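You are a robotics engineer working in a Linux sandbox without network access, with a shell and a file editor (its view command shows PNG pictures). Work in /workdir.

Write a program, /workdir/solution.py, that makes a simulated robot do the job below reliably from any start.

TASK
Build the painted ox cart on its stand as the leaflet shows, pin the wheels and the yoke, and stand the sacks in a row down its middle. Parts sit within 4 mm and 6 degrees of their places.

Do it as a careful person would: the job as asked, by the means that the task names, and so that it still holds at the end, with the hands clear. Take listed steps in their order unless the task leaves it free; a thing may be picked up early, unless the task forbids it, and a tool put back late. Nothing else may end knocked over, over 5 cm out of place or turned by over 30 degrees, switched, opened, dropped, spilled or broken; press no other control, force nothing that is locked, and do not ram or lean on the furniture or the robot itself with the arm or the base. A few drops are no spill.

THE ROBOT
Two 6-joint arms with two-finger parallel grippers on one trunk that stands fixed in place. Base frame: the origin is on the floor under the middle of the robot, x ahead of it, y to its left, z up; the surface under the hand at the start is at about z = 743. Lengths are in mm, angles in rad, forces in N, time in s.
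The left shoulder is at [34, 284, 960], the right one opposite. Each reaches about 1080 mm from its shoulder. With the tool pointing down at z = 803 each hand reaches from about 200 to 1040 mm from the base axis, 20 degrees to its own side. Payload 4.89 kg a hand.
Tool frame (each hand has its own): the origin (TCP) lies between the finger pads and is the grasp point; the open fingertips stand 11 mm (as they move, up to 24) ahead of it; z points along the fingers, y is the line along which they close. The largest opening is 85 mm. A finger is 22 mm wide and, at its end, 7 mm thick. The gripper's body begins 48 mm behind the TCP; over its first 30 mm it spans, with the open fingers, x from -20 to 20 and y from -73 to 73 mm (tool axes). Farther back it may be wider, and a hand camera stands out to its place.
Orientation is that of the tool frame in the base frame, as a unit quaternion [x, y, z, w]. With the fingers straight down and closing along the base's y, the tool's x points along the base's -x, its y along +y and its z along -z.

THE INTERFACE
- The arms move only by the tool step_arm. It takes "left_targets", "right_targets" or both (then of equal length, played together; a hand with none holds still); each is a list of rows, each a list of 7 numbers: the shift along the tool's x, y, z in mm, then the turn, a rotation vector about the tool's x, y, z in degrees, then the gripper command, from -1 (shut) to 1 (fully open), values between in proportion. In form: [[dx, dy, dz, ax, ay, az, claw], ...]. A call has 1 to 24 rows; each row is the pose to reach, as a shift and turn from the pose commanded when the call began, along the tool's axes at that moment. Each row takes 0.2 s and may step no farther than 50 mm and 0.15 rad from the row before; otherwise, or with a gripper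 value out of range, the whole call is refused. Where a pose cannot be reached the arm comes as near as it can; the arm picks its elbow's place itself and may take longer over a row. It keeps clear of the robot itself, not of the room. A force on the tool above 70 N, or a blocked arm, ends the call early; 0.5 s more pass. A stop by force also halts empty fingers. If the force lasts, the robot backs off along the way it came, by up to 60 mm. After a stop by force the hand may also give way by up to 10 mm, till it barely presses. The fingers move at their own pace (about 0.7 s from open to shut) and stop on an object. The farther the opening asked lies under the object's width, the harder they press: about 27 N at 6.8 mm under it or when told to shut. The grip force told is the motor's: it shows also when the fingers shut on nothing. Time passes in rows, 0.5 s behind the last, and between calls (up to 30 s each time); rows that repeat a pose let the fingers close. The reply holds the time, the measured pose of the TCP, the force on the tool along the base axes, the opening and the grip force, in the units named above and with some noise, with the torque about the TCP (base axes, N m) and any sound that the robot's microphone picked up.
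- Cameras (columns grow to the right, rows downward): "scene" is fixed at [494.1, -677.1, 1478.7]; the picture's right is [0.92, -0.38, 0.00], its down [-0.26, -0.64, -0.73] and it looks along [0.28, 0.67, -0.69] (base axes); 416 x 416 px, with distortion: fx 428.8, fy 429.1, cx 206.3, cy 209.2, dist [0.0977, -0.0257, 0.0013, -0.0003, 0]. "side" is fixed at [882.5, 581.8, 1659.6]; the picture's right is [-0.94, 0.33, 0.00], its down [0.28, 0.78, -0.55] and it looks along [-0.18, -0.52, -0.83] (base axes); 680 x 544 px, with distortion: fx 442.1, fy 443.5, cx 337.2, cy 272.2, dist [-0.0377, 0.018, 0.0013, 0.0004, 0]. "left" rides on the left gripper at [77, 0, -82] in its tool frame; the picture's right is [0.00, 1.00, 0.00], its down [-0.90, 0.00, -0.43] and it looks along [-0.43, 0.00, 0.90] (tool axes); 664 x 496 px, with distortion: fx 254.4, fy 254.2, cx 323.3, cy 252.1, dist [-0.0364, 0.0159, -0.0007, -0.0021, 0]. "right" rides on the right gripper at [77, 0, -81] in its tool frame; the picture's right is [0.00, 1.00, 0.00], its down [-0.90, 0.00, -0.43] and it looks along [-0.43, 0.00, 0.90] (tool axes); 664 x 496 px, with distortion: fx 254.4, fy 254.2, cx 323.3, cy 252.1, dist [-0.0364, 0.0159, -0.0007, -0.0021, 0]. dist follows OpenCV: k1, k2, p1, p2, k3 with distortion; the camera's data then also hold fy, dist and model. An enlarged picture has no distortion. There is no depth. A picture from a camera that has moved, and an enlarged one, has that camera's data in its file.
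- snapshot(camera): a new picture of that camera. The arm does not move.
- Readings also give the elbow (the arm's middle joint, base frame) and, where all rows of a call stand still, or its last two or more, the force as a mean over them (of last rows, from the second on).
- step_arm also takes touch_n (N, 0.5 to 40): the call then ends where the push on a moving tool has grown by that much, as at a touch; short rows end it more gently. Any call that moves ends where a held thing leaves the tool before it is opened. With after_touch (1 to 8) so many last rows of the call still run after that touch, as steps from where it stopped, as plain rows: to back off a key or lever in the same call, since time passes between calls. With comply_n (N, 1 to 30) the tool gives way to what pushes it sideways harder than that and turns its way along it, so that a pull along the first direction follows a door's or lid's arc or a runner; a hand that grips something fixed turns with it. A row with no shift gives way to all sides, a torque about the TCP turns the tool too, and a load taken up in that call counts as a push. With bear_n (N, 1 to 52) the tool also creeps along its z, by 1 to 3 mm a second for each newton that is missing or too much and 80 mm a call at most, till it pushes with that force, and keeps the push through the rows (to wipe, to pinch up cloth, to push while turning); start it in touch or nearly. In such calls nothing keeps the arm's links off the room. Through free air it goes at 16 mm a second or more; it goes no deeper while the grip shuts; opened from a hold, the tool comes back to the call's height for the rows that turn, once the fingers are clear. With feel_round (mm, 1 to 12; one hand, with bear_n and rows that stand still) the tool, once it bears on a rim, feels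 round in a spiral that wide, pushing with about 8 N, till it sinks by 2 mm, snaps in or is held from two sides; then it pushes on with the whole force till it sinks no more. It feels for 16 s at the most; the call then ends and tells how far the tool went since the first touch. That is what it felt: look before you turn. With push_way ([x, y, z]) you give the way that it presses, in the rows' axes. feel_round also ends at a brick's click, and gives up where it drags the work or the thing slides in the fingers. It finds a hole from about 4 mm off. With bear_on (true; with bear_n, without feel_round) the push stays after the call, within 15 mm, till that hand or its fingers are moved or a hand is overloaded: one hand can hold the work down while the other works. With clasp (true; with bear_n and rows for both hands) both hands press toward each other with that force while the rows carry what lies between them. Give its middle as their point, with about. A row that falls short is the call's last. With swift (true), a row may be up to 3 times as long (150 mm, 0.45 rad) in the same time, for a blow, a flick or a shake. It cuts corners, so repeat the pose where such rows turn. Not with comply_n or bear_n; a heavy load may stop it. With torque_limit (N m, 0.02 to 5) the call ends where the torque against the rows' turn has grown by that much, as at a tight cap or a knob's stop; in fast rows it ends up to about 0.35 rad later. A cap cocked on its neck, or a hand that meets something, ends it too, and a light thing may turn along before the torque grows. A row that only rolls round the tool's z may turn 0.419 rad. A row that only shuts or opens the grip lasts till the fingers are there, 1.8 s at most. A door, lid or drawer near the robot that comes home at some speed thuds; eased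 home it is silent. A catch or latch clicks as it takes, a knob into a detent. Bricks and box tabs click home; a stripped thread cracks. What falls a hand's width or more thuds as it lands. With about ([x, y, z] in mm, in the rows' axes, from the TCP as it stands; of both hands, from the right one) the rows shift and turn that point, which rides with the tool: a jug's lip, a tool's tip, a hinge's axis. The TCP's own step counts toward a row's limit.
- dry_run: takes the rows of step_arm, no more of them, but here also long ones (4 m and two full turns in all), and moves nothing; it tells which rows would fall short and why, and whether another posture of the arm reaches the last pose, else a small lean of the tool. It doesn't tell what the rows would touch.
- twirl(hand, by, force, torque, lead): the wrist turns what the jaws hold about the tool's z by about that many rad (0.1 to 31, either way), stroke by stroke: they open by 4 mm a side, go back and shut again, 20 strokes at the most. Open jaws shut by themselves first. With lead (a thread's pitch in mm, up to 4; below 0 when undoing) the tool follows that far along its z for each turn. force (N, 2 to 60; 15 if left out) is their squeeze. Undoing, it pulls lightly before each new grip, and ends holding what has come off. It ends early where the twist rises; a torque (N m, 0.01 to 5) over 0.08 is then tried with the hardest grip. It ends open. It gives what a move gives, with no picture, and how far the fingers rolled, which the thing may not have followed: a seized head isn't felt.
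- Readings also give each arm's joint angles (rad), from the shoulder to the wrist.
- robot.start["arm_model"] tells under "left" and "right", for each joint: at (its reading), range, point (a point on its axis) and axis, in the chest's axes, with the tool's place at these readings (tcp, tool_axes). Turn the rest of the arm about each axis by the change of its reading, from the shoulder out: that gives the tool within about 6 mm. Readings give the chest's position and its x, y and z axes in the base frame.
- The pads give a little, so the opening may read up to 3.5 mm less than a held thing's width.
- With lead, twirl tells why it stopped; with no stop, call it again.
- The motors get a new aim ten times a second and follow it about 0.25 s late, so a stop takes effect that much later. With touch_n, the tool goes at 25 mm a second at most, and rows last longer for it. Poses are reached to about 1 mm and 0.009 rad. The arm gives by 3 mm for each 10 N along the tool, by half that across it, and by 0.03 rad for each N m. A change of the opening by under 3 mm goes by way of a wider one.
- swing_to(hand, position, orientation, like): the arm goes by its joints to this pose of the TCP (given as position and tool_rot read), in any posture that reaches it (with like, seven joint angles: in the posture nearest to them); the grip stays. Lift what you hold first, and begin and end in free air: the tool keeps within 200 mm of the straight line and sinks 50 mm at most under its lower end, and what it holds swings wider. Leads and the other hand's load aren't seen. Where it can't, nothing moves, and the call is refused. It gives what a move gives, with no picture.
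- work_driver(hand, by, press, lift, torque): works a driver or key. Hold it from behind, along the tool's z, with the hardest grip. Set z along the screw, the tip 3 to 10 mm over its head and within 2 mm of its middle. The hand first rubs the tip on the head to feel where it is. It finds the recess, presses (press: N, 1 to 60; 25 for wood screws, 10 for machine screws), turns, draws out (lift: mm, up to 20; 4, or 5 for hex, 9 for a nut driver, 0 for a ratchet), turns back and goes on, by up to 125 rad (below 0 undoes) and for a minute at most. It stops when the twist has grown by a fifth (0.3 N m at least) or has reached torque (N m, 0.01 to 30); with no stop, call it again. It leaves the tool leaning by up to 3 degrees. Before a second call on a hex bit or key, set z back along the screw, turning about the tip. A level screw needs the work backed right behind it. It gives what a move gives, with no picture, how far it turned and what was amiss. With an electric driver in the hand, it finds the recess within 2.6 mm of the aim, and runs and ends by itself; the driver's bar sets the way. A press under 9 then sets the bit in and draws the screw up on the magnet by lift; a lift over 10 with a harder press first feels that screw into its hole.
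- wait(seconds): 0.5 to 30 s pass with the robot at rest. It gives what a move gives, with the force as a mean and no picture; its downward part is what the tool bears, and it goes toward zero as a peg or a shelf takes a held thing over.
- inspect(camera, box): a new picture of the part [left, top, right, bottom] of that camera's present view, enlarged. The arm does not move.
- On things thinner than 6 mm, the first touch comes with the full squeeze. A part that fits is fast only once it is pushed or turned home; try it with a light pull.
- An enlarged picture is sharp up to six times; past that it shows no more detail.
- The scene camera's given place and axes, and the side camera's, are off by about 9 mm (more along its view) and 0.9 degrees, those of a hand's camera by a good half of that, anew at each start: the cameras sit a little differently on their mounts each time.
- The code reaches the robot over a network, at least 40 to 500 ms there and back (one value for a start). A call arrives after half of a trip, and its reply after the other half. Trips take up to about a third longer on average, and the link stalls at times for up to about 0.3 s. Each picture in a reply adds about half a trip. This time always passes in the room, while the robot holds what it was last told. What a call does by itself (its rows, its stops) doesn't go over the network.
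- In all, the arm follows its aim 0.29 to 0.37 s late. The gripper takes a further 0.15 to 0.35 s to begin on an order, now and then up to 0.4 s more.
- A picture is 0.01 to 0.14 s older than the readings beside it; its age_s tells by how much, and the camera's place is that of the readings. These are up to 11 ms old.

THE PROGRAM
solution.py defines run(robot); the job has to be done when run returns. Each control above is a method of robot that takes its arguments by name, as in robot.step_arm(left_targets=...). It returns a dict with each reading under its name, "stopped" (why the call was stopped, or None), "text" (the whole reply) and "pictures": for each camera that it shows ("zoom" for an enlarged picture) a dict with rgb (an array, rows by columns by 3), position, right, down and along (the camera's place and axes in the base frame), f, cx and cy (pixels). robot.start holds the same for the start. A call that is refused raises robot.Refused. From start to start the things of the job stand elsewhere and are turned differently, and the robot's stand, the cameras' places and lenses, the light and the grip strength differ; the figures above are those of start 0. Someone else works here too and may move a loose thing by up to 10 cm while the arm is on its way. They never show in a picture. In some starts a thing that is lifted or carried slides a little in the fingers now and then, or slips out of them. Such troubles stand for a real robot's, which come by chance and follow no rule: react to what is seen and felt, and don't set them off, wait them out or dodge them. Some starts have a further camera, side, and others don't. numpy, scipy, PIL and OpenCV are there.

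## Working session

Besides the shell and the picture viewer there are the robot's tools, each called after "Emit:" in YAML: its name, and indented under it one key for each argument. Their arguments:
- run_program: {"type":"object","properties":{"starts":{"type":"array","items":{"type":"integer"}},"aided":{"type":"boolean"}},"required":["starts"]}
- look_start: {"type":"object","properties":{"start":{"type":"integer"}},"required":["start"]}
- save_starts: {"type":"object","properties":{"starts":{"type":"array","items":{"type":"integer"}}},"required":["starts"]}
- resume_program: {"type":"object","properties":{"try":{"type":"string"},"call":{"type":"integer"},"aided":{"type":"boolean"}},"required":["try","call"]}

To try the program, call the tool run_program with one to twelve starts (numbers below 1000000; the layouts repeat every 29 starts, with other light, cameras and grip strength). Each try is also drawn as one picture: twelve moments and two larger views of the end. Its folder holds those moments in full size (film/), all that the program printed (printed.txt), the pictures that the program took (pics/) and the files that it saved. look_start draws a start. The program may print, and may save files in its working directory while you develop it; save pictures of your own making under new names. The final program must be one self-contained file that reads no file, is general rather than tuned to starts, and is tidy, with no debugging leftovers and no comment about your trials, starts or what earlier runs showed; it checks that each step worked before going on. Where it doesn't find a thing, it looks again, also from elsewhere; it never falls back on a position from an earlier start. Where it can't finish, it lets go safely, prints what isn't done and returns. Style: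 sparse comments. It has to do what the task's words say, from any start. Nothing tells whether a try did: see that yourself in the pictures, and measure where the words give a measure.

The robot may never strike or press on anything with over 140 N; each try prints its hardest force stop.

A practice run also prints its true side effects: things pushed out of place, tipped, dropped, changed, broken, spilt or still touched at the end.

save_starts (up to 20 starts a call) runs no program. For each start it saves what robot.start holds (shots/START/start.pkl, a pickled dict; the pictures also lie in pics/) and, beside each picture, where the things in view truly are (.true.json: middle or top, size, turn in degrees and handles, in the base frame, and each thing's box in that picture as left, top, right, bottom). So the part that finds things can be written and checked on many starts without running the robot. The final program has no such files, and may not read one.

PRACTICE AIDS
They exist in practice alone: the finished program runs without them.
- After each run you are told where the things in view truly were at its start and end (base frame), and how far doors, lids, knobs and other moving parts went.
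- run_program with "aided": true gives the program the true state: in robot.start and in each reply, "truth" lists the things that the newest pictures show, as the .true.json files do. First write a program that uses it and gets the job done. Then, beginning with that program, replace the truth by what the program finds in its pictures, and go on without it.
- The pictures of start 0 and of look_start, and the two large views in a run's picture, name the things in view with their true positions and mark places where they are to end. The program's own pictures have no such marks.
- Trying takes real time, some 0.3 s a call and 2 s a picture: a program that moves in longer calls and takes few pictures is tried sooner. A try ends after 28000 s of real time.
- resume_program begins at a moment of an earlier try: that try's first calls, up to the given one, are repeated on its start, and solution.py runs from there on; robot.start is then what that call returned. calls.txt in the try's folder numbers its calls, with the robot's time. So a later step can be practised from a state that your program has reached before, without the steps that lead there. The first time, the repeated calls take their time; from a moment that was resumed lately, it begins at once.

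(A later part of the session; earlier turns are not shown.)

```bash
cd /workdir && cat src/d_parts.py
```

```text
# ---------------------------------------------------------------- the parts
# The cart's frame lies on the middle of the bed, with x away from the tongue. A part's z is the way
# in which it comes out of its place on the cart.

TABLE, BED_HEIGHT, RACK_HEIGHT, PLATE_HEIGHT = 743.0, 120.0, 32.0, 14.0
AXLE_Z, WHEEL_Y, PIN_Y, YOKE_X, TONGUE_Z = -35.0, 62.5, 96.0, -180.0, -22.0
WORK_LOW, WORK_HIGH = np.array([490, -660, TABLE]), np.array([1060, 660, TABLE + 60])
UPRIGHT, CAMERA_BODY = turn('x', 90), np.array([83.0, 0, -98])
SAME = np.eye(4)
QUARTER_TURNS = Rotation.create_group('O').as_matrix()


def turns(n):
    return [turn('z', 360 * k / n) for k in range(n)]


def block(x0, x1, y0, y1, z0, z1, T=SAME, round_=False):
    middle = T @ shift((x0 + x1) / 2, (y0 + y1) / 2, (z0 + z1) / 2)
    return middle, np.array([x1 - x0, y1 - y0, z1 - z0]) / 2, round_


TABLE_BLOCK = block(480, 1300, -1500, 1500, TABLE - 60, TABLE)


def drum(r, z0, z1, T=SAME):
    return block(-r, r, -r, r, z0, z1, T, True)


def fill(blocks, gap, inset=0.0):
    """A grid of points through the blocks."""
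    points = []
    for T, half, round_ in blocks:
        half = np.maximum(half - inset, 0)
        P = np.array(list(itertools.product(*(np.linspace(-h, h, int(np.ceil(2 * h / gap)) + 1) for h in half))))
        if round_:
            P[:, :2] *= np.minimum(1, half[0] / np.maximum(np.hypot(P[:, :1], P[:, 1:2]), 1e-6))
        points.append(apply(T, P))
    return np.concatenate(points)


def spread_out(P, count):
    """Indices of so many of the points, as far apart as can be."""
    chosen, gaps = [], np.linalg.norm(P - P.mean(0), axis=1) + 1e4
    for _ in range(count):
        chosen.append(gaps.argmax())
        gaps = np.minimum(gaps, np.linalg.norm(P - P[chosen[-1]], axis=1))
    return chosen


def depth_in(blocks, P):
    """Signed distance of each point from the blocks, below zero inside."""
    poses, half, round_ = (np.array(k) for k in zip(*blocks))
    return signed_distance(poses, half, round_, P).min(0)


def signed_distance(poses, half, round_, P):
    local = np.abs((P[None] - poses[:, None, :3, 3]) @ poses[:, :3, :3])
    local[round_, :, 0] = np.hypot(local[round_, :, 0], local[round_, :, 1])
    local[round_, :, 1] = -1e3
    d = local - half[:, None]
    out = np.maximum(d, 0)
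    return np.sqrt((out * out).sum(2)) + np.minimum(d.max(2), 0)


def finger_reach(width):
    """How far the fingertips stand ahead of the TCP."""
    return np.sqrt(57.5 ** 2 - (width / 2 - 5.7) ** 2) - 33


class Grasp:
    """The tool in a part's frame: it closes along y on the frame's origin, which lies depth behind the fingertips.

    span is what the open fingers have to clear. Where that is more than the width, the part turns as
    they close: settled is then the tool's pose afterwards, and the hold is too unsure for mounting.
    """

    def __init__(self, frame, tilt, width, depth, across=0.0, cost=0.0, span=0.0):
        self.T = self.settled = frame @ turn('y', 180 + tilt) @ shift(across, 0, depth - finger_reach(width))
        self.frame, self.width, self.span, self.cost, self.mounts = frame, width, max(span, width), cost, span <= width


def both_ways(values):
    return sorted({side * value for value in values for side in (1, -1)})


def top_grasps(frame, width, depth, tilts, cost=0.0):
    return [Grasp(frame, tilt, width, depth, 0, cost + abs(tilt) / 30) for tilt in both_ways(tilts)]


def floor_grasps(frame, width, room, tilts, cost=0.0, span=0.0, best=0.0):
    """Grasps whose fingers end room below the frame's origin."""
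    grasps = []
    for tilt in tilts:
        s, c = np.sin(np.radians(abs(tilt))), np.cos(np.radians(tilt))
        edge = min(11.0, room / max(2 * s, 1e-6))
        grasps.append(Grasp(frame, tilt, width, (room - edge * s) / c, np.sign(tilt) * (11 - edge),
                            cost + abs(tilt - best) / 30, span))
    return grasps


def low_grasps(frame, width, room, leans, cost=0.0, span=0.0):
    """Grasps on a lying part, leaning toward its top."""
    return [grasp for side in (1, -1) for grasp in floor_grasps(
        frame @ turn('y', 90 * side), width, room, [-side * lean for lean in leans], cost, span, -45 * side)]


class Kind:
    """What is known of a kind of thing.

    rests are its poses on a flat support, same the turns that leave it as it is, feet the points that go
    in first, travel how far they slide in, and drops how far above its place it may be let go. painted
    are the blocks that bear its colour, coats the shares of colours on them, and waists further frames
    and widths at which it can be pinched.
    """

    def __init__(self, name, colour, mesh, blocks, rests, painted=None, same=(SAME,), grasps=(),
                 travel=0.0, feet=((0, 0, 0),), drops=(0,), coats=None, waists=()):
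        self.name, self.colour, self.mesh, self.blocks = name, colour, mesh, blocks
        self.rests, self.same, self.travel, self.feet, self.drops = rests, same, travel, np.array(feet, float), drops
        self.grasps = sorted((grasp for grasp in grasps if depth_in(blocks, apply(grasp.T, [CAMERA_BODY]))[0] > 36),
                             key=lambda grasp: grasp.cost)
        self.waists = [*{id(g.frame): (g.frame, g.width) for g in grasps if g.mounts}.values(), *waists]
        self.radius = np.linalg.norm(mesh.tris - mesh.middle, axis=2).max()
        self.round = len(same) > 4
        self.corners = fill([block(*np.c_[mesh.low, mesh.high].ravel())], 1e4)
        painted = painted or blocks
        self.coats = [(palette(shares), under or painted) for shares, under in coats or [({colour: 1}, None)]]
        self.size = size = np.prod(painted[0][1]) ** (1 / 3)
        chance = np.random.default_rng(0)
        self.body = chance.permutation(fill(painted, size / 2, 1.5))[:60]
        margin = 4 + size / 10
        around = fill(painted, size / 2, -margin)
        self.around = chance.permutation(around[depth_in(painted, around) > 0.9 * margin])[:60]
        self.centre = painted[0][0][:3, 3]

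    def apart(self, A, B):
        """Distance in mm and angle in degrees between two poses, but for turns that make no difference."""
        turned = angle(A[:3, 2], B[:3, 2]) if self.round else min(apart(A @ S, B)[1] for S in self.same)
        return np.linalg.norm(apply(A, self.centre) - apply(B, self.centre)), turned

    def squared(self, T):
        """The same pose, with a round part's y level."""
        if not self.round or abs(T[2, 2]) > 0.995:
            return T
        y = unit(np.cross(T[:3, 2], UP))
        return pose(T[:3, 3], np.c_[np.cross(y, T[:3, 2]), y, T[:3, 2]])

    def twins(self):
        """Turns after which the part fills much the same room, and so may be mistaken for itself."""
        extent, twins = self.mesh.high - self.mesh.low, [SAME]
        for R, pivot in itertools.product(QUARTER_TURNS, (self.mesh.middle, self.centre)):
            T = pose(pivot) @ pose(R=R) @ pose(-pivot)
            if np.abs(np.abs(R) @ extent - extent).max() < extent.max() / 4:
                if all(np.any(np.greater(self.apart(T, other), (4, 45))) for other in twins):
                    twins.append(T)
        return twins[1:]

    def skin(self):
        """Points spread evenly over the surface, their normals and which of the coats is there."""
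        P = np.random.default_rng(0).uniform(self.mesh.low - 1, self.mesh.high + 1, (60000, 3))
        depth = lambda P: np.array([depth_in(under, P) for _, under in self.coats])
        P = P[np.abs(depth(P).min(0) - 0.2) < 0.2]
        N = unit(np.stack([depth(P + d).min(0) - depth(P - d).min(0) for d in 0.1 * np.eye(3)], 1))
        chosen = spread_out(np.c_[P, N * self.radius / 4], 160)
        return np.float32(P[chosen]), np.float32(N[chosen]), depth(P[chosen]).argmin(0)

    def balls(self):
        balls = []
        for b in self.blocks:
            thin = max(b[1].min(), 2.0)
            P = np.unique(fill([b], max(1.6 * thin, 9), thin).round(2), axis=0)
            balls.append(np.c_[P, np.full(len(P), 1.15 * thin)])
        return np.concatenate(balls)


def stand_kind():
    mesh = Mesh().box(-83, 83, -61, 61, -22, 0, ORANGE).box(-200, -83, -9, 9, -40, -22, ORANGE)
    for x, y in itertools.product((-70, 70), (-48, 48)):
        mesh.hole(rect(x - 6.3, x + 6.3, y - 6.3, y + 6.3), 0)
    for x in (YOKE_X - 12, YOKE_X + 12):
        mesh.box(x - 2.25, x + 2.25, -9, 9, -22, -17.5, PLAIN)
    mesh.hole(circle(2.65, 12, YOKE_X), TONGUE_Z).box(-12, 12, -61, 61, -48, -22, GREEN)
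    for side in (1, -1):
        mesh.lathe([(6, 61), (6, 106), (4, 109)], PLAIN, shift(z=AXLE_Z) @ turn('x', -90 * side))
        mesh.hole(circle(2.5, 12, 0, side * PIN_Y), AXLE_Z + 5.75)
    mesh.box(-195, 90, -105, 105, -120, -106, PLAIN)
    mesh.box(-20, 20, -20, 20, -106, -48, PLAIN, plain=True).box(-146, -134, -6, 6, -106, -40, PLAIN, plain=True)
    painted = [block(-83, 83, -61, 61, -22, 0), block(-200, -83, -9, 9, -40, -22)]
    blocks = painted + [block(-195, 90, -105, 105, -120, -106), block(-12, 12, -61, 61, -48, -22),
                        drum(6, -109, 109, shift(z=AXLE_Z) @ UPRIGHT), block(-194, -166, -9, 9, -22, -17.5),
                        block(-20, 20, -20, 20, -106, -48), block(-146, -134, -6, 6, -106, -40)]
    grasps = [Grasp(shift(-150, 0, -30) @ T, tilt, 18, 8, 0, abs(tilt) / 30, 22) for T in turns(2) for tilt in (0, 25, -25)]
    return Kind('stand', ORANGE, mesh, blocks, [shift(z=BED_HEIGHT)], painted, grasps=grasps,
                coats=[({ORANGE: 0.5, MAROON: 0.5, GREEN: 0.08, GREY: 0.1}, None)])


def rack_kind():
    mesh = Mesh().box(-25, 225, -95, 95, -RACK_HEIGHT, 0, TAN)
    return Kind('rack', TAN, mesh, [block(-25, 225, -95, 95, -RACK_HEIGHT, 0)], [shift(z=RACK_HEIGHT)])


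def leaflet_kind():
    lean = turn('y', 28.7)
    blocks = [block(0, 4, -210, 210, 0, 320, lean), block(20, 190, -210, 210, 0, 30)]
    kind = Kind('leaflet', PAPER, Mesh().box(0, 2, -210, 210, 0, 320, PAPER, lean), blocks, [SAME], blocks[:1],
                coats=[({PAPER: 0.7, MAROON: 0.15, RED: 0.15, ORANGE: 0.05, GREEN: 0.1, YELLOW: 0.1, BLUE: 0.05}, None)])
    rim = lambda d: apply(lean, [(0, y, z) for y in np.linspace(-210 - d, 210 + d, 15) for z in np.linspace(-d, 200, 9)
                                 if z == -d or abs(y) > 209 + d])
    kind.body, kind.around = rim(-8), rim(10)
    return kind


def stake_kind():
    """The grooves face along x and y."""
    s, w, d = 9.95, 3.6, 5.2
    ring = np.array([(-s, -s), (s, -s), (s, -w), (d, -w), (d, w), (s, w), (s, s), (w, s), (w, d), (-w, d), (-w, s), (-s, s)])
    mesh = Mesh().prism(ring, 0, 70, YELLOW)
    mesh.loft([(rect(-h, h, -h, h), z) for h, z in ((4.2, -17.3), (6, -14.8), (6, 0))], PLAIN)
    blocks = [block(-10, 10, -10, 10, 0, 70), block(-6, 6, -6, 6, -17.3, 0)]
    rests = [shift(z=10) @ turn('y', 90) @ T for T in turns(4)] + [shift(z=70) @ turn('y', 180)]
    grasps = []
    for T in turns(4):
        grasps += top_grasps(shift(z=56) @ T, 20, 15, (0, 15, 30, 45))
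        for z, leans, cost in ((55, (0, 30, 45, 60), 3), (35, (-45, -20, 0, 25, 50), 4), (14, (-50, -25, 0), 4)):
            grasps += low_grasps(shift(z=z) @ T, 20, 8.5, leans, cost)
    return Kind('stake', YELLOW, mesh, blocks, rests, blocks[:1], grasps=grasps, travel=17.3, feet=[(0, 0, -17.3)],
                waists=[(shift(z=z) @ T, width) for z, width in ((66, 20), (4, 20), (-11, 12)) for T in turns(4)[:2]],
                coats=[({YELLOW: 1, BRASS: 0.3}, None), ({MAROON: 0.5, TAN: 0.4, ORANGE: 0.2}, blocks[1:])])


def panel_kind(name, colour, half, low, high, pattern):
    x = np.linspace(1, -1, 13)
    ring = np.r_[[(-half, 3), (2 - half, 0), (half - 2, 0), (half, 3)], np.c_[x * half, high - (high - low) * x * x]]
    mesh, inset = Mesh().prism(ring, -2.95, 2.95, colour, UPRIGHT), 0.055 * high
    for T in turns(2):
        mesh.mark(np.roll(rect(inset - half, half - inset, inset, low), 1, 0), 2.95, LINE, T @ UPRIGHT)
        mesh.mark([(half / 2, high - inset), (-half / 2, high - inset)], 2.95, LINE, T @ UPRIGHT)
    blocks = [block(-half, half, -3, 3, 0, low), block(-0.7 * half, 0.7 * half, -3, 3, low, high)]
    top = lambda x: high - (high - low) * (x / half) ** 2
    grasps = top_grasps(shift(z=high - 13), 6, 14, (0, 15, 30))
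    for side in (1, -1):
        grasps += [Grasp(shift(-side * aside, 0, high - 11), side * tilt, 6, 12, 0, tilt / 30) for tilt, aside in ((45, 11), (54, 19))]
        for x, z, way in ((half / 2, top(half / 2) - 9, 10), (half - 18, low - 10, 50), (half - 9, low / 2, 90),
                          (half - 12, 12, 135), (half / 3, 9, 180)):
            grasps += top_grasps(shift(side * x, 0, z) @ turn('y', side * way), 6, 9, (0, 30), 4)
    for x, T in itertools.product(both_ways((0, 15, 28)), turns(2)):
        width = top(max(abs(x) - 11, 0))
        grasps += floor_grasps(shift(x, 0, width / 2) @ turn('x', 90) @ T, width, 2, both_ways((0, 20, 40)), 4 + abs(x) / 40)
    return Kind(name, colour, mesh, blocks, [shift(z=3) @ turn('x', -90)], same=turns(2), grasps=grasps, travel=70,
                feet=[(half - 3, 0, 0), (3 - half, 0, 0)], coats=[({colour: 0.8, YELLOW: 0.45, BRASS: 0.15, GREY: 0.1, **pattern}, None)])


def wheel_kind():
    """It is held by its hub, since there is no room for a finger between the wheel and the cart."""
    mesh = Mesh().lathe([(64.9, 0), (64.9, 9.6)], PLAIN, n=48).lathe([(14, 9.6), (14, 24)], BLUE)
    mesh.hole(circle(6.5, 20), 24).hole(circle(6.5, 20), 0, turn('x', 180))
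    tyre = circle(64.1, 48)[np.arange(48, -1, -1) % 48]
    mesh.mark(tyre, 9.6, RED).mark(tyre, 0, RED, turn('x', 180))
    blocks = [drum(65, 0, 10), drum(14, 10, 24)]
    grasps = []
    for tilt in both_ways((0, 20, 35, 50)):
        s, c = np.sin(np.radians(abs(tilt))), np.cos(np.radians(tilt))
        edge = 11.0 if tilt == 0 else 6.5 * s + 2
        grasps.append(Grasp(shift(z=18), tilt, 28, (6.5 - edge * s) / c, np.sign(tilt) * (11 - edge), abs(abs(tilt) - 20) / 30))
    rim = lambda z: shift(65, 0, z) @ turn('y', 90) @ turn('z', 90)
    for T in turns(2):
        grasps += top_grasps(rim(4.8) @ shift(z=-8) @ T, 9.6, 10, (0, 30), 4)
        # A wheel that lies on its hub is scooped up by the rim.
        for slope, depth, span in ((28, 11, 17), (36, 10, 19.5), (45, 9.5, 23)):
            grasps.append(Grasp(rim(9.6) @ turn('x', slope) @ shift(y=-span / 2) @ T, 0, 9.6, depth, 0, 3 + slope / 12, span))
            grasps[-1].settled = Grasp(rim(4.8) @ T, 0, 9.6, depth).T
    return Kind('wheel', PAINTED, mesh, blocks, [SAME, shift(z=24) @ turn('y', 180)], blocks[:1], turns(24), grasps, 109 - WHEEL_Y,
                coats=[({RED: 0.4, BLUE: 0.3, YELLOW: 0.45, BRASS: 0.15, GREY: 0.15, GREEN: 0.15}, [drum(64, 5, 10), blocks[1]]),
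                       ({GREY: 0.7}, [drum(65, 0.2, 9.8)]), ({RED: 1}, [drum(64, 0, 5)])])


def pin_kind():
    mesh = Mesh().lathe([(1.1, -26), (2.2, -23), (2.2, 0)], BRASS, n=16).lathe([(6.05, 0), (6.05, 14), (4, 17)], BRASS)
    blocks = [drum(6, 0, 17), drum(2.2, -26, 0)]
    head = shift(z=8)
    grasps = top_grasps(head, 12, 6.5, (0,)) + [Grasp(head, tilt, 12, 5, -3 * np.sign(tilt), abs(tilt) / 30) for tilt in both_ways((15, 30))]
    grasps += low_grasps(head, 12, 5, (-55, -45, -35, -20, 0, 20, 35, 45, 55), 2)
    for askew, span in ((14, 16), (27, 22), (40, 32)):
        for a in both_ways([askew]):
            grasps += low_grasps(head @ turn('x', a), 12, 5, both_ways((0, 20, 35, 45)), 2 + askew / 8, span)
    for a, width, leans, cost in ((90, 42, (0, 20, 35, 50), 5), (70, 40, (0, 20), 9), (110, 40, (0, 20), 9)):
        grasps += low_grasps(shift(z=-4.5) @ turn('x', a), width, 5, leans, cost, 43)
    return Kind('pin', BRASS, mesh, blocks, [shift(z=6) @ turn('y', 90), shift(z=17) @ turn('y', 180)],
                same=turns(24), grasps=grasps, travel=26, feet=[(0, 0, -26)], drops=(0, 5, 10), waists=[(shift(z=-15), 4.4)])


def yoke_kind():
    a = np.linspace(0, np.pi, 9)
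    half = np.r_[[(9.6, 5.2), (9.6, 0)], np.c_[43 - 20 * np.cos(a), 12.7 * np.sin(a)],
                 [(76, 0), (78.5, 14.3), (71.5, 17.6), (46.4, 25.5), (38, 25.1), (9.6, 17)]]
    mesh = Mesh().prism(np.r_[half, half[::-1] * [-1, 1]], -9.05, 9.05, GREEN, UPRIGHT).hole(circle(2.6, 12), 17)
    painted = [block(-78, 78, -9, 9, 10, 18), block(-58, -26, -9, 9, 14, 25), block(26, 58, -9, 9, 14, 25)]
    blocks = [block(-78.5, 78.5, -9, 9, 0, 17.5), block(-64, -18, -9, 9, 17, 25.5), block(18, 64, -9, 9, 17, 25.5)]
    rests = [SAME, shift(z=9) @ turn('x', -90), shift(z=25.5) @ turn('x', 180)]
    grasps, tilts = [], both_ways((0, 25, 50))
    for x in (-23, 23):
        grasps += top_grasps(shift(x, 0, 12), 18, 9, (0,)) + top_grasps(shift(x, 0, 13), 18, 6, (15, 30))
    for x, z in ((-66, 13), (-43, 19), (-16, 10), (16, 10), (43, 19), (66, 13)):
        grasps += floor_grasps(shift(x, 0, z), 18, 9, tilts, 3 + abs(x) / 30)
        grasps += floor_grasps(shift(x, 0, z) @ turn('x', 180), 18, min(24 - z, 9), tilts, 4 + abs(x) / 30)
    for (x, z, width), T in itertools.product(((-43, 18, 15), (0, 8.7, 17.4), (43, 18, 15)), turns(2)):
        grasps += floor_grasps(shift(x, 0, z) @ turn('x', 90) @ T, width, 7.5, tilts, 4.5)
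    return Kind('yoke', GREEN, mesh, blocks, rests, painted, turns(2), grasps, 5.2, [(9.6, 0, 0), (-9.6, 0, 0)])


def sack_kind():
    mesh = Mesh().lathe([(15, 0), (20, 7), (20, 52.5), (18.5, 57.7), (7, 69), (10.5, 82)], JUTE)
    blocks = [drum(20, 0, 58), drum(10.5, 58, 82), drum(15, 58, 63)]
    grasps = top_grasps(shift(z=44), 40, 11, (0, 15, 30)) + low_grasps(shift(z=36), 40, 12, (-45, -20, 0, 15, 30, 45, 60), 3)
    return Kind('sack', JUTE, mesh, blocks, [SAME, shift(z=20) @ turn('y', 90)], [drum(20, 0, 58), drum(8, 58, 82)],
                turns(24), grasps, 70, coats=[({JUTE: 1, RED: 0.05}, None)], waists=[(shift(z=77), 21), (shift(z=12), 40)])


STAND, RACK, LEAFLET, STAKE, WHEEL, PIN, YOKE, SACK = (make() for make in (
    stand_kind, rack_kind, leaflet_kind, stake_kind, wheel_kind, pin_kind, yoke_kind, sack_kind))
GATE = panel_kind('gate', BLUE, 42.45, 55.9, 65.9, {RED: 0.12, ORANGE: 0.06, MAROON: 0.06})
SIDE = panel_kind('side', RED, 64.5, 49.5, 60, {GREEN: 0.04, ORANGE: 0.04})
PIN_HOLES = [(PIN, shift(y=y)) for y in (-22, 22)]


def rack_load(side):
    """What the left (1) or the right (-1) rack holds."""
    return [(GATE, shift(52, 0, -14) @ turn('z', 90)), (SIDE, shift(150, -45 * side, -14)),
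            (WHEEL, shift(151.5, 45 * side, 41) @ turn('z', 90 * side) @ turn('y', 90)),
            *((STAKE, shift(0, y, 0) @ turn('z', -90 * side)) for y in (-75, 75))]


def leaflet_steps():
    """The places on the cart, step by step as the leaflet has them."""
    corners = ((-70, -48, 0), (70, -48, 90), (70, 48, 180), (-70, 48, 270))
    return [('stake', STAKE, [shift(x, y) @ turn('z', yaw) for x, y, yaw in corners]),
            ('gate', GATE, [shift(x) @ turn('z', 90) for x in (-70, 70)]),
            ('side', SIDE, [shift(0, y) for y in (-48, 48)]),
            ('wheel', WHEEL, [shift(0, s * WHEEL_Y, AXLE_Z) @ turn('z', 90 * s) @ turn('y', 90) for s in (-1, 1)]),
            ('wheel pin', PIN, [shift(0, s * PIN_Y, AXLE_Z + 6) for s in (-1, 1)]),
            ('yoke', YOKE, [shift(YOKE_X, 0, TONGUE_Z - 5.2) @ turn('z', 90)]),
            ('yoke pin', PIN, [shift(YOKE_X, 0, TONGUE_Z + 11.8)]),
            ('sack', SACK, [shift(x) for x in (42.5, 0, -42.5)])]
```

```bash
cd /workdir && cat src/f_seek.py; sed -n 95,181p src/c_view.py
```

```text
# ---------------------------------------------------------------- finding things

class Thing:
    """A thing at a pose relative to its parent: the room (None), another thing or an arm."""

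    def __init__(self, kind, local=SAME, parent=None):
        self.kind, self.local, self.parent = kind, local, parent

    @property
    def at(self):
        return self.local if self.parent is None else self.parent.at @ self.local

    @property
    def centre(self):
        return apply(self.at, self.kind.centre)

    def hand_to(self, parent):
        self.local, self.parent = (self.at if parent is None else inv(parent.at) @ self.at), parent

    def blocks(self):
        at = self.at
        return [(at @ T, half, round_) for T, half, round_ in self.kind.blocks]

    def play(self, spread, pivot=None):
        """An unknown for fit: the thing may shift and turn along its parent's axes by about spread."""
        start = self.local
        frame = pose(apply(start, self.kind.centre if pivot is None else pivot))
        return lambda x: setattr(self, 'local', frame @ twist(x) @ inv(frame) @ start), spread


def slack(owner, name, spread):
    """An unknown for fit: the pose owner.name may be off by about spread."""
    start = getattr(owner, name)
    return lambda x: setattr(owner, name, start @ twist(x)), spread


def fit(views, things, unknowns, others, reaches, spacing=7.0):
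    """Sets the unknowns so that the things' edges meet those in the pictures.

    reaches are the search widths in mm, round by round. Gives for each thing the share of its
    edges that the pictures bear out.
    """
    spread = np.concatenate([np.asarray(s, float) for _, s in unknowns])
    x = np.zeros(len(spread))

    def across(k=None, nudge=0.0):
        for i in range(len(unknowns)) if k is None else [k // 6]:
            unknowns[i][0]((x + nudge * (np.arange(len(x)) == k))[6 * i:6 * i + 6])
        cameras = {view: inv(view.pose) for view in views}
        poses = {thing: thing.at for thing in things}
        return np.concatenate([(view.pixels(apply(cameras[view] @ poses[thing], P)) * n).sum(1)
                               for view, thing, P, n in found])

    for setter, _ in unknowns:
        setter(np.zeros(6))
    for reach_mm in reaches:
        found, goal, clear, width, owner = [], [], [], [], []
        solids = {thing: (thing.kind.mesh, thing.at) for thing in [*things, *others]}
        for view, (k, thing) in itertools.product(views, enumerate(things)):
            rest = [solid for other, solid in solids.items() if other is not thing]
            P, uv, normal, colours = outline(view, *solids[thing], rest, spacing)
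            if len(P):
                scale = view.f / np.median(apply(inv(view.pose) @ thing.at, P)[:, 2])
                reach = float(np.clip(reach_mm * scale, 1.3, 60))
                offset, response = find_edges(view, uv, normal, colours, reach)
                found.append((view, thing, P, normal))
                goal.append((uv * normal).sum(1) + offset)
                clear.append(response)
                width.append(np.full(len(P), reach))
                owner.append(np.full(len(P), k))
        if not found:
            return [0.0] * len(things)
        goal, clear, width, owner = map(np.concatenate, (goal, clear, width, owner))
        now = across()
        J = np.zeros((len(now), len(x)))
        for k in range(len(x)):
            J[:, k] = (across(k, 0.01) - now) / 0.01
            unknowns[k // 6][0](x[k - k % 6:k - k % 6 + 6])
        for narrow in (1e3, 1.0, 0.7, 0.5, 0.4, 0.4):
            miss = goal - now - (0 if narrow > 1 else J @ dx)
            weight = clear / (1 + (miss / (min(narrow, 1.5) * width)) ** 2) ** 2 / np.maximum(width, 2.0) ** 2
            dx = np.linalg.solve(J.T @ (weight[:, None] * J) + np.diag(spread ** -2),
                                 J.T @ (weight * (goal - now)) - x / spread ** 2)
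        x += dx
        across()
    met = (np.abs(goal - now - J @ dx) < 0.7 * width) * np.minimum(clear / 0.25, 1)
    return [met[owner == k].sum() / ((owner == k).sum() + 3) for k in range(len(things))]


def render(view, solids):
    """Depth and index of the nearest solid, at every second pixel."""
    shape = tuple((view.size[::-1] + 1) // 2)
    nearness, index = np.zeros(shape, np.float32), np.full(shape, -1)
    rays = np.dstack([(2 * np.indices(shape)[::-1].transpose(1, 2, 0) - view.centre) / view.f, np.ones(shape)]).astype(np.float32)
    for k, (mesh, T) in enumerate(solids):
        T = inv(view.pose) @ T
        tris, normals = apply(T, mesh.tris), mesh.normals @ T[:3, :3].T
        height = (tris[:, 0] * normals).sum(1)
        corners = view.pixels(tris) / 2
        low = np.clip(np.floor(corners.min(1)), 0, shape[::-1]).astype(int)
        high = np.clip(np.ceil(corners.max(1)) + 1, 0, shape[::-1]).astype(int)
        sides = np.float32(np.cross(tris, np.roll(tris, -1, 1)))
        for i in np.flatnonzero((height < -0.1) & (tris[..., 2].max(1) > 5) & (high > low).all(1)):
            window = np.s_[low[i, 1]:high[i, 1], low[i, 0]:high[i, 0]]
            plane = rays[window] @ np.float32(normals[i] / height[i])
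            closer = (rays[window] @ sides[i].T <= 0).all(2) & (plane > nearness[window])
            nearness[window][closer], index[window][closer] = plane[closer], k
    return 1 / np.maximum(nearness, 1e-5), index


class Evidence:
    """Where several pictures agree on a colour, apart from the things already known; it shows the furniture."""

    def __init__(self, views, known):
        self.views = views
        self.free = [render(v, [(t.kind.mesh, t.at) for t in known] + v.blockers)[1] < 0 for v in views]

    def level(self, colour, P):
        total, count = np.zeros(P.shape[:-1], np.float32), np.zeros(P.shape[:-1], np.float32)
        for view, free in zip(self.views, self.free):
            local = apply(inv(view.pose), P)
            uv = view.pixels(local)
            u, v = np.moveaxis(np.clip(uv + 0.5, 0, view.size - 1).astype(int), -1, 0)
            told = view.inside(uv) & (local[..., 2] > 20) & free[v // 2, u // 2]
            total += told * np.log(0.15 + 0.85 * view.tint(colour)[v, u])
            count += told
        mean = (np.exp(total / np.maximum(count, 1)) - 0.15) / 0.85
        return mean * np.minimum(count / min(len(self.views), 2.5), 1)

    def score(self, members, poses):
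        """How well the (kind, pose) members, put at each of the poses, match."""
        total = 0
        for kind, T in members:
            P = apply(T, np.r_[kind.body, kind.around]) @ poses[:, :3, :3].swapaxes(1, 2) + poses[:, None, :3, 3]
            level = self.level(kind.colour, P)
            total += level[:, :len(kind.body)].mean(1) - 0.5 * level[:, len(kind.body):].mean(1)
        return total / len(members)

    def contrast(self, kind, poses):
        """How much the colours differ across the kind's rim, at each of the poses."""
        total = 0
        for view, free in zip(self.views, self.free):
            T = np.float32(inv(view.pose) @ poses)
            local = np.float32([kind.body, kind.around])[:, None] @ T[:, :3, :3].swapaxes(1, 2) + T[:, None, :3, 3]
            uv = view.pixels(local)
            u, v = np.moveaxis(np.clip(uv + 0.5, 0, view.size - 1).astype(int), -1, 0)
            told = (view.inside(uv) & (local[..., 2] > 20) & free[v // 2, u // 2]).all(0)
            inner, outer = np.log(cv2.GaussianBlur(view.rgb, (0, 0), 1.0) + 10)[v, u]
            total += (np.minimum(np.linalg.norm(inner - outer, axis=-1), 0.4) * told).sum(1) + 0.2 * (~told).sum(1)
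        return total

    def places(self, members, low, high):
        """Likely poses (score, pose) of members that stand on the table, the first one's centre within a box."""
        (kind, T), places = members[0], []
        pivot = apply(T, kind.body.mean(0))
        for seed in peaks(lambda P: self.level(kind.colour, P), kind, low, high, 3):
            poses = np.array([shift(*seed[:2], TABLE) @ yaw @ members[-1][0].rests[0] @ shift(*-pivot[:2]) for yaw in turns(24)])
            scores = self.score(members, poses)
            best = np.flatnonzero((scores >= np.roll(scores, 1)) & (scores >= np.roll(scores, -1)))
            poses = poses[best[np.argsort(-scores[best])[:6]]]
            places += zip(*climb(lambda poses: self.score(members, poses), poses, pivot, (15, 15, 0, 0, 0, 7), 8, 50))
        return sorted(places, key=by_gain)


def peaks(level_at, kind, low, high, count):
    """The likeliest places of the kind's centre within a box."""
    gap = max(kind.size / 3, 4.0)
    P = np.stack(np.meshgrid(*(np.arange(a, b + gap, gap) for a, b in zip(low, high)), indexing='ij'), -1)
    level = ndimage.gaussian_filter(level_at(P), 0.6 * kind.size / gap, mode='constant')
    best = (level == ndimage.maximum_filter(level, int(4 * kind.size / gap) | 1)) & (level > 0.01)
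    return P[best][np.argsort(-level[best])[:count]]


def climb(score, poses, pivot, spread, rounds, tries):
    """Betters each of the poses by random shifts and turns about its pivot; gives their scores and them."""
    chance, each = np.random.default_rng(0), np.arange(len(poses))
    for scale in np.geomspace(1, 0.15, rounds):
        x = chance.normal(size=(len(poses), tries, 6)) * np.reshape(spread, (-1, 1, 6)) * scale
        x[:, 0] = 0
        near = np.tile(poses[:, None], (1, tries, 1, 1))
        near[..., :3, :3] = Rotation.from_rotvec(x[..., 3:].reshape(-1, 3), degrees=True).as_matrix().reshape(-1, tries, 3, 3) @ near[..., :3, :3]
        near[..., :3, 3] += x[..., :3] + (poses[:, None, :3, :3] - near[..., :3, :3]) @ pivot
        scores = score(near.reshape(-1, 4, 4)).reshape(-1, tries)
        poses = near[each, scores.argmax(1)]
    return scores.max(1), poses


BARE_TABLE, SURROUNDINGS = palette({GREY: 1}), palette({GREY: 0.35, TAN: 0.15, MAROON: 0.15, GREEN: 0.1, BLUE: 0.05}, 0.3)


class Traces:
    """How much more each pixel looks like a part of one kind than like what is known to be there, from -1 to 1."""

    def __init__(self, views, known, kind):
        self.views, self.kind, self.chosen = views, kind, range(len(views))
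        self.depths, self.odds, self.blurred = [], [], {}
        for view in views:
            depth, index = render(view, [(t.kind.mesh, t.at) for t in known] + view.blockers)
            behind = np.array([np.max([p for p, _ in t.kind.coats], 0) for t in known]
                              + [BARE_TABLE] * len(view.blockers) + [SURROUNDINGS, BARE_TABLE])
            floor = view.on_level(2 * np.indices(index.shape)[::-1].transpose(1, 2, 0), TABLE)
            index[(index < 0) & np.any((floor < WORK_LOW + (20, 20, -1)) | (floor > WORK_HIGH + (100, -20, 0)), -1)] = -2
            index, depth = (a.repeat(2, 0).repeat(2, 1)[:view.size[1], :view.size[0]] for a in (index, depth))
            mixture = view.mixtures()
            known_odds = np.max([behind[np.roll(index, d, (0, 1)), mixture] for d in itertools.product((-2, 2), repeat=2)], 0)
            odds = np.array([(p[mixture] - 1.5 * known_odds) / (p[mixture] + 1.5 * known_odds) for p, _ in kind.coats])
            self.depths.append(np.pad(depth[1:-1, 1:-1], 1))
            self.odds.append(odds * (index < len(known)))

    def best_views(self, p):
        """The same, with only the four pictures that show the place p best."""
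        ball = p + fill([block(*[-self.kind.radius / 2, self.kind.radius / 2] * 3)], self.kind.radius / 2)
        shown = {k: self.look_up(k, apply(inv(self.views[k].pose), ball), 0, 0.5)[1].mean() for k in self.chosen}
        best = copy.copy(self)
        best.chosen = sorted(self.chosen, key=lambda k: -shown[k] * self.views[k].f / np.linalg.norm(self.views[k].pose[:3, 3] - p))[:4]
        return best

    def look_up(self, k, local, layer, blur):
        """The odds in the kth picture at points in its camera's frame, and whether they are in sight."""
        view = self.views[k]
        u, v = np.moveaxis(np.clip(view.pixels(local) + 0.5, 0, view.size - 1).astype(int), -1, 0)
        told = (local[..., 2] > 20) & (self.depths[k][v, u] > local[..., 2] - 3)
        if (k, blur) not in self.blurred:
            self.blurred[k, blur] = np.array([cv2.GaussianBlur(odds, (0, 0), blur * view.f / 330) for odds in self.odds[k]])
        return self.blurred[k, blur][layer, v, u] * told, told

    def level(self, P):
        odds, told = np.sum([self.look_up(k, apply(inv(view.pose), P), 0, self.kind.size / 6) for k, view in enumerate(self.views)], 0)
        return np.maximum(odds / np.maximum(told, min(len(self.views), 2.5)), 0) ** 2

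    def score(self, poses, blur=0.5):
        """The odds summed over the part's outlines in the pictures, for each of the poses; about 1 at best."""
        P, N, layer = self.kind.skin
        total = 0
        for k in self.chosen:
            T = np.float32(inv(self.views[k].pose) @ poses)
            toward = -unit(T[:, None, :3, 3] @ T[:, :3, :3])[:, 0]
            odds, _ = self.look_up(k, P @ T[:, :3, :3].swapaxes(1, 2) + T[:, None, :3, 3], layer, blur)
            total += (odds * np.maximum(toward @ N.T, 0)).mean(1)
        return 4 * total / len(self.chosen)

    def poses_near(self, seed, solid, levels, guesses, count=5):
        """The best poses (score, pose, flat) of a part near seed, all unlike; flat numbers its ways to rest, 0 for none."""
        kind, chance, n = self.kind, np.random.default_rng(0), 3000
        middle, blur = kind.mesh.middle, kind.radius / 12
        solid = [b for b in solid if b is TABLE_BLOCK or depth_in([b], seed[None])[0] < 1.6 * kind.radius]
        probes = kind.skin[0][:30]

        def merit(poses):
            P = probes @ poses[:, :3, :3].swapaxes(1, 2) + poses[:, None, :3, 3]
            gap = depth_in(solid, P.reshape(-1, 3)).reshape(len(poses), -1).min(1)
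            return self.score(poses, blur) - 0.025 * np.maximum(-gap - 1, 0) - 0.005 * np.maximum(gap - 6, 0)

        rests = [shift(z=level) @ rest for level in levels for rest in kind.rests]
        rests = [T for T in rests if abs(apply(T, middle)[2] - seed[2]) < 10 + kind.radius]
        groups = [np.tile(SAME, (n, 1, 1))] + [np.array([yaw @ T for yaw in turns(200)]) for T in rests]
        groups[0][:, :3, :3] = Rotation.random(n, random_state=0).as_matrix()
        starts = [(T, 0) for T in guesses]
        for flat, poses in enumerate(groups):
            free = slice(2 if flat else 3)
            poses[:, free, 3] = (seed + chance.normal(size=(len(poses), 3)) * kind.radius / 4 - poses[:, :3, :3] @ middle)[:, free]
            starts += [(T, flat) for T in poses[np.argsort(-merit(poses))[:5 if flat else 40]]]
        for blur, step, keep in ((blur, 1, 16), (blur / 2, 0.8, 12), (0.5, 0.4, count)):
            spread = [np.repeat((kind.radius / 7, 10), 3) * step * ((1, 1, 0, 0, 0, 1) if flat else 1) for _, flat in starts]
            scores, poses = climb(merit, np.array([T for T, _ in starts]), middle, spread, 12, 14)
            options = []
            for score, T, (_, flat) in sorted(zip(scores, poses, starts), key=lambda option: -option[0] - 0.05 * bool(option[2][1])):
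                unlike = [np.any(np.greater(kind.apart(T, other), (kind.radius / 8, 12))) for _, other, group in options if group == flat]
                if not unlike or len(options) < keep and all(unlike):
                    options.append((score, T, flat))
            starts = [option[1:] for option in options] + [(options[0][1] @ twin, 0) for twin in kind.twins]
        return options



def in_sight(eye, P, solids):
    """Which of the points none of the (mesh, pose) solids hides from eye."""
    seen = np.ones(len(P), bool)
    if len(P) and solids:
        middles = np.array([T[:3, :3] @ mesh.middle + T[:3, 3] for mesh, T in solids]) - eye
        along = np.clip(middles @ unit(P - eye).T, 0, np.linalg.norm(P - eye, axis=1))
        gaps = (middles ** 2).sum(1) - (2 * along * (middles @ unit(P - eye).T) - along ** 2).max(1)
        for (mesh, T), gap in zip(solids, gaps):
            if gap < mesh.radius ** 2 and seen.any():
                seen[seen] = ~mesh.hides(T, eye, P[seen])
    return seen


def ramp(x, width):
    return np.clip(0.5 + x / width, 0, 1)


def sample(image, uv):
    uv = uv.astype(np.float32)
    return cv2.remap(image, uv[..., 0], uv[..., 1], cv2.INTER_LINEAR, borderMode=cv2.BORDER_REPLICATE)


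def outline(view, mesh, T, solids=(), spacing=7.0):
    """Points on the mesh's visible edges: their places on the mesh, pixels, outward normals and colours."""
    to_camera = inv(view.pose) @ T
    eye = inv(to_camera)[:3, 3]
    a, b, n1, n2 = mesh.edges.transpose(1, 0, 2)
    ray = unit(eye - (a + b) / 2)
    f1, f2 = (ray * n1).sum(1), (ray * n2).sum(1)
    rim = (f1 > 0) != (f2 > 0)
    crease = (np.minimum(f1, f2) > 0.08) & ((n1 * n2).sum(1) < 0.75)
    keep = np.where(mesh.marks, f1 > 0.1, rim | crease)
    keep &= (mesh.colours != LINE) | (f1 * view.f > 0.7 * np.linalg.norm(eye))
    keep &= (apply(to_camera, a)[:, 2] > 20) & (apply(to_camera, b)[:, 2] > 20)
    a, b, out = a[keep], b[keep], (n1 + n2)[keep]
    colours = np.where(rim | mesh.marks, mesh.colours, PLAIN)[keep]
    ua, ub = view.pixels(apply(to_camera, a)), view.pixels(apply(to_camera, b))
    length = np.minimum(np.linalg.norm(ub - ua, axis=1), 1500)
    ends = np.cumsum(length)
    at = np.arange(spacing / 2, ends[-1] if len(ends) else 0, spacing)
    i = np.searchsorted(ends, at)
    corner = np.minimum(3.0 / length[i], 0.5)
    share = np.clip(1 - (ends[i] - at) / length[i], corner, 1 - corner)
    za, zb = apply(to_camera, a)[i, 2], apply(to_camera, b)[i, 2]
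    share = (share * za / (share * za + (1 - share) * zb))[:, None]
    P = a[i] + share * (b[i] - a[i])
    uv = view.pixels(apply(to_camera, P))
    normal = unit(ub - ua)[i] @ np.array([[0, 1.0], [-1, 0]])
    outward = view.pixels(apply(to_camera, P + 0.2 * out[i])) - uv
    normal[(normal * outward).sum(1) < 0] *= -1
    seen = view.sees(apply(T, P), [(mesh, T), *solids])
    return P[seen], uv[seen], normal[seen], colours[i][seen]


def find_edges(view, uv, normal, colours, reach):
    """How far along each normal the edge lies in the picture, in pixels, and how clear it is."""
    step = max(0.5, reach / 10)
    half = np.ceil(2 * reach / step + max(3, 6 / step))
    s = step * np.arange(-half, half + 1)
    line = uv[:, None] + s[None, :, None] * normal[:, None]
    side = 1.5 * normal[:, None, ::-1] * [1, -1]
    rgb = sum(sample(view.rgb, line + k * side) for k in (-1, 0, 1)) / 3
    rgb = np.sqrt(rgb + 10) * 20
    drawn = colours == LINE
    bare = ndimage.grey_opening(rgb, (1, int(max(3, 9 / step)), 1)) if drawn.any() else rgb
    contrast = np.linalg.norm(ndimage.gaussian_filter1d(bare, 1.4, axis=1, order=1), axis=2) * 3.5
    contrast[drawn] = ndimage.gaussian_filter1d((rgb - bare)[drawn, :, 1], max(1.4, 1.5 / step), axis=1) * 1.5
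    response = contrast / (contrast + 30)
    for colour in set(colours) & set(TINTS):
        k = colours == colour
        level = sample(view.tint(colour), line[k])
        width = max(2, int(round(2.5 / step)))
        inner = ndimage.uniform_filter1d(level, width, axis=1)
        inner, outer = np.roll(inner, width, 1), np.roll(inner, -width, 1)
        response[k] *= 0.3 + 0.7 * np.clip(1.3 * (inner - outer), 0, 1) + 0.15 * inner
    response[colours == PLAIN] *= 0.6
    peak = (contrast >= np.roll(contrast, 1, 1)) & (contrast > np.roll(contrast, -1, 1)) & (contrast > 5)
    score = response * peak * np.exp(-0.5 * (s / reach) ** 2) * view.inside(line, 1) * (np.abs(s) <= 2 * reach)
    j = np.clip(score.argmax(1), 1, len(s) - 2)
    i = np.arange(len(j))
    a, b, c = contrast[i, j - 1], contrast[i, j], contrast[i, j + 1]
    offset = s[j] + step * np.clip(0.5 * (a - c) / np.minimum(a - 2 * b + c, -1e-6), -1, 1)
    return offset, response[i, j] * (score[i, j] > 0)
```

```bash
cd /workdir && cat /tmp/oor.py; ./py /tmp/oor.py runs/015_start6 runs/015_start10 2>&1 | cut -c1-420 | head -24; cat dev.py | head -60; cat ed.py
```

```text
from dev import *; load('abcde'); import re
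for d in sys.argv[1:]:
  L=replies(d,False);seen=set()
  class R: start=L[0][2]
  A={h:Arm(R,h) for h in HANDS}
  for i,(n,kw,r) in enumerate(L[1:],1):
    if n!='step_arm': continue
    h='left' if 'left_targets' in kw else 'right';a=A[h];o=A['right' if h=='left' else 'left'];T0=a.at.copy()
    for x in A.values(): x.read(r)
    m=re.search(r'hand out of reach.*?\(row (\d+): (.*)',r['text'])
    if m:
        k=int(m[1]);key=tuple(a.at[:3,3].round(-1))
        if key in seen: continue
        seen.add(key);G=T0@twist(kw[h+'_targets'][k-1][:6]);q=a.joints(G,1)
        if q is None: print(d[5:],i,m[2][:90],'no ik');continue
        b1,b2=a.balls(q),o.balls(o.q);D=distance.cdist(b1[:,:3],b2[:,:3])-b1[:,3:]-b2[:,3];u,v=np.unravel_index(D.argmin(),D.shape)
        ends=np.cumsum([len(k) for k in Arm.LINKS]);nm=lambda u:['upper','fore','wrist','hand'][np.searchsorted(ends,u,'right')]+str(u)
        print(d[5:],i,h,m[2][:80],'gap',D.min().round(),nm(u),nm(v),q)
015_start6 312 right the arm would meet the other arm; short by 19.0 mm and 0.0 rad) gap 33.0 wrist28 upper6 [0.87 0.76 1.23 2.76 2.26 0.58]
015_start10 318 right the arm would meet the other arm; short by 7.0 mm and 0.035 rad) gap 32.0 wrist28 upper7 [0.87 0.67 1.23 2.67 2.26 0.57]
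015_start10 327 left the arm would meet the robot's body; short by 1.0 mm and 0.0 rad) gap 33.0 upper7 wrist28 [-0.21  0.83  1.44  2.04  0.62  1.3 ]
015_start10 337 left the arm would meet the robot's body; short by 0.0 mm and 0.0 rad) gap 34.0 upper7 wrist28 [-0.21  0.83  1.44  2.04  0.62  1.29]
015_start10 343 left the arm would meet the robot's body; short by 1.0 mm and 0.0 rad) gap 33.0 upper7 wrist28 [-0.21  0.84  1.43  2.03  0.62  1.29]
015_start10 344 left the arm would meet the robot's body; short by 1.0 mm and 0.0 rad) gap 32.0 upper7 wrist28 [-0.2   0.84  1.42  2.03  0.62  1.29]
015_start10 351 left the arm would meet the robot's body; short by 1.0 mm and 0.0 rad) gap 33.0 upper7 wrist28 [-0.21  0.83  1.43  2.03  0.62  1.29]
015_start10 353 left the arm would meet the robot's body; short by 2.0 mm and 0.0 rad) gap 31.0 upper7 wrist28 [-0.2   0.84  1.43  2.04  0.62  1.29]
015_start10 369 left the arm would meet the robot's body; short by 2.0 mm and 0.0 rad) gap 32.0 upper7 wrist28 [-0.21  0.85  1.42  2.02  0.59  1.28]
import pickle,glob,json,sys,os,time
import numpy as np
np.set_printoptions(precision=2,suppress=True,linewidth=200)
def load(*names):
    g=sys._getframe(1).f_globals
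    for f in sorted(glob.glob('/workdir/src/*.py')):
        if not names or os.path.basename(f)[0] in names[0]: exec(compile(open(f).read(),f,'exec'),g)
class Cam:
    def __init__(s): s.error=np.eye(4); s.offset=np.eye(4); s.white=np.float32([1.04,1.02,.94])
def loadviews(D,g,cams=None):
    from PIL import Image
    cams=cams or {h:Cam() for h in('left','right')};V={}
    for d in pickle.load(open(D+'/log.pkl','rb')):
        d['rgb']=np.array(Image.open(D+'/'+d['name']+'.png')); V[d['name']]=g['View'](d,cams[d['cam']]); V[d['name']].read=d['read']
    return V,cams
def draw(g,view,things,name=None,solids=()):
    import cv2
    im=np.clip(view.rgb[...,::-1],0,255).astype(np.uint8).copy()
    for mesh,T in things:
        P,uv,n,c=g['outline'](view,mesh,T,[t for t in things if t[0] is not mesh or t[1] is not T]+list(solids),4.0)
        for p in uv: im[int(round(p[1])),int(round(p[0]))]=(255,255,0); cv2.circle(im,(int(p[0]*16),int(p[1]*16)),10,(255,255,0),-1,cv2.LINE_AA,4)
    if name: cv2.putText(im,name,(4,16),0,.55,(0,255,0),2)
    return np.pad(im,((0,max(0,496-im.shape[0])),(0,max(0,664-im.shape[1])),(0,0)))[:496,:664]
def sheet(I,cols=3,out='/tmp/a.png',scale=1):
    import cv2
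    I=[np.pad(im,((0,max(0,496-im.shape[0])),(0,max(0,664-im.shape[1])),(0,0)))[:496,:664] for im in I]
    while len(I)%cols: I.append(I[0]*0)
    im=np.vstack([np.hstack(I[i:i+cols]) for i in range(0,len(I),cols)])
    cv2.imwrite(out,im if scale==1 else cv2.resize(im,None,fx=scale,fy=scale,interpolation=cv2.INTER_AREA))
def shapefit(g,views,build,p0,free,reaches,cams=(),intr=False,say=True):
    """build(p)->list of (mesh,T); free: names"""
    p=dict(p0); from scipy.optimize import least_squares
    for reach in reaches:
        th=build(p);obs=[]
        for v in views:
            for k,(m,T) in enumerate(th):
                P,uv,n,c=g['outline'](v,m,T,th[:k]+th[k+1:],5.0)
                if not len(P): continue
                a,b=m.edges[:,0],m.edges[:,1];d=b-a
                t=np.clip(((P[:,None]-a)*d).sum(2)/np.maximum((d*d).sum(1),1e-9),0,1)
                i=np.linalg.norm(a+t[...,None]*d-P[:,None],axis=2).argmin(1);t=t[np.arange(len(P)),i]
                sc=v.f/np.median(np.linalg.norm(g['apply'](T,P)-v.pose[:3,3],axis=1));r=float(np.clip(reach*sc,1.3,60))
                o,w=g['find_edges'](v,uv,n,c,r);obs.append((v,k,i,t[:,None],n,(uv*n).sum(1)+o,np.sqrt(w),r))
        E0=[c.error.copy() for c in cams];n0=len(free)
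        def res(x,raw=False):
            q=dict(p);q.update({f:p[f]+x[j] for j,f in enumerate(free)});th=build(q)
            for j,c in enumerate(cams): c.error=E0[j]@g['twist'](x[n0+6*j:n0+6*j+6])
            out=[]
            for v,k,i,t,n,goal,w,r in obs:
                m,T=th[k];P=m.edges[i,0]*(1-t)+m.edges[i,1]*t
                e=(v.project(g['apply'](T,P))*n).sum(1)-goal
                out.append(e[w>.4] if raw else e*w/r)
            return out if raw else np.concatenate(out+[x*.05])
        s=least_squares(res,np.zeros(n0+6*len(cams)),loss='cauchy',f_scale=.3,diff_step=None,max_nfev=12)
        e=res(s.x,True);p.update({f:p[f]+s.x[j] for j,f in enumerate(free)})
    if say:
        print('median |res| px',np.median(np.abs(np.concatenate(e))).round(2),[float(np.median(np.abs(k)).round(2)) for k in e if len(k)][:40])
        print({f:round(float(p[f]),2) for f in free},[g['untwist'](c.error) for c in cams])
    return p
def replies(D,decode=True):
def sub(f,a,b,n=1):
    import glob
    f=glob.glob('/workdir/src/'+f+'_*.py')[0]
    s=open(f).read();assert s.count(a)>=1,(f,a);assert n!=1 or s.count(a)==1,(f,a,s.count(a));open(f,'w').write(s.replace(a,b))
```

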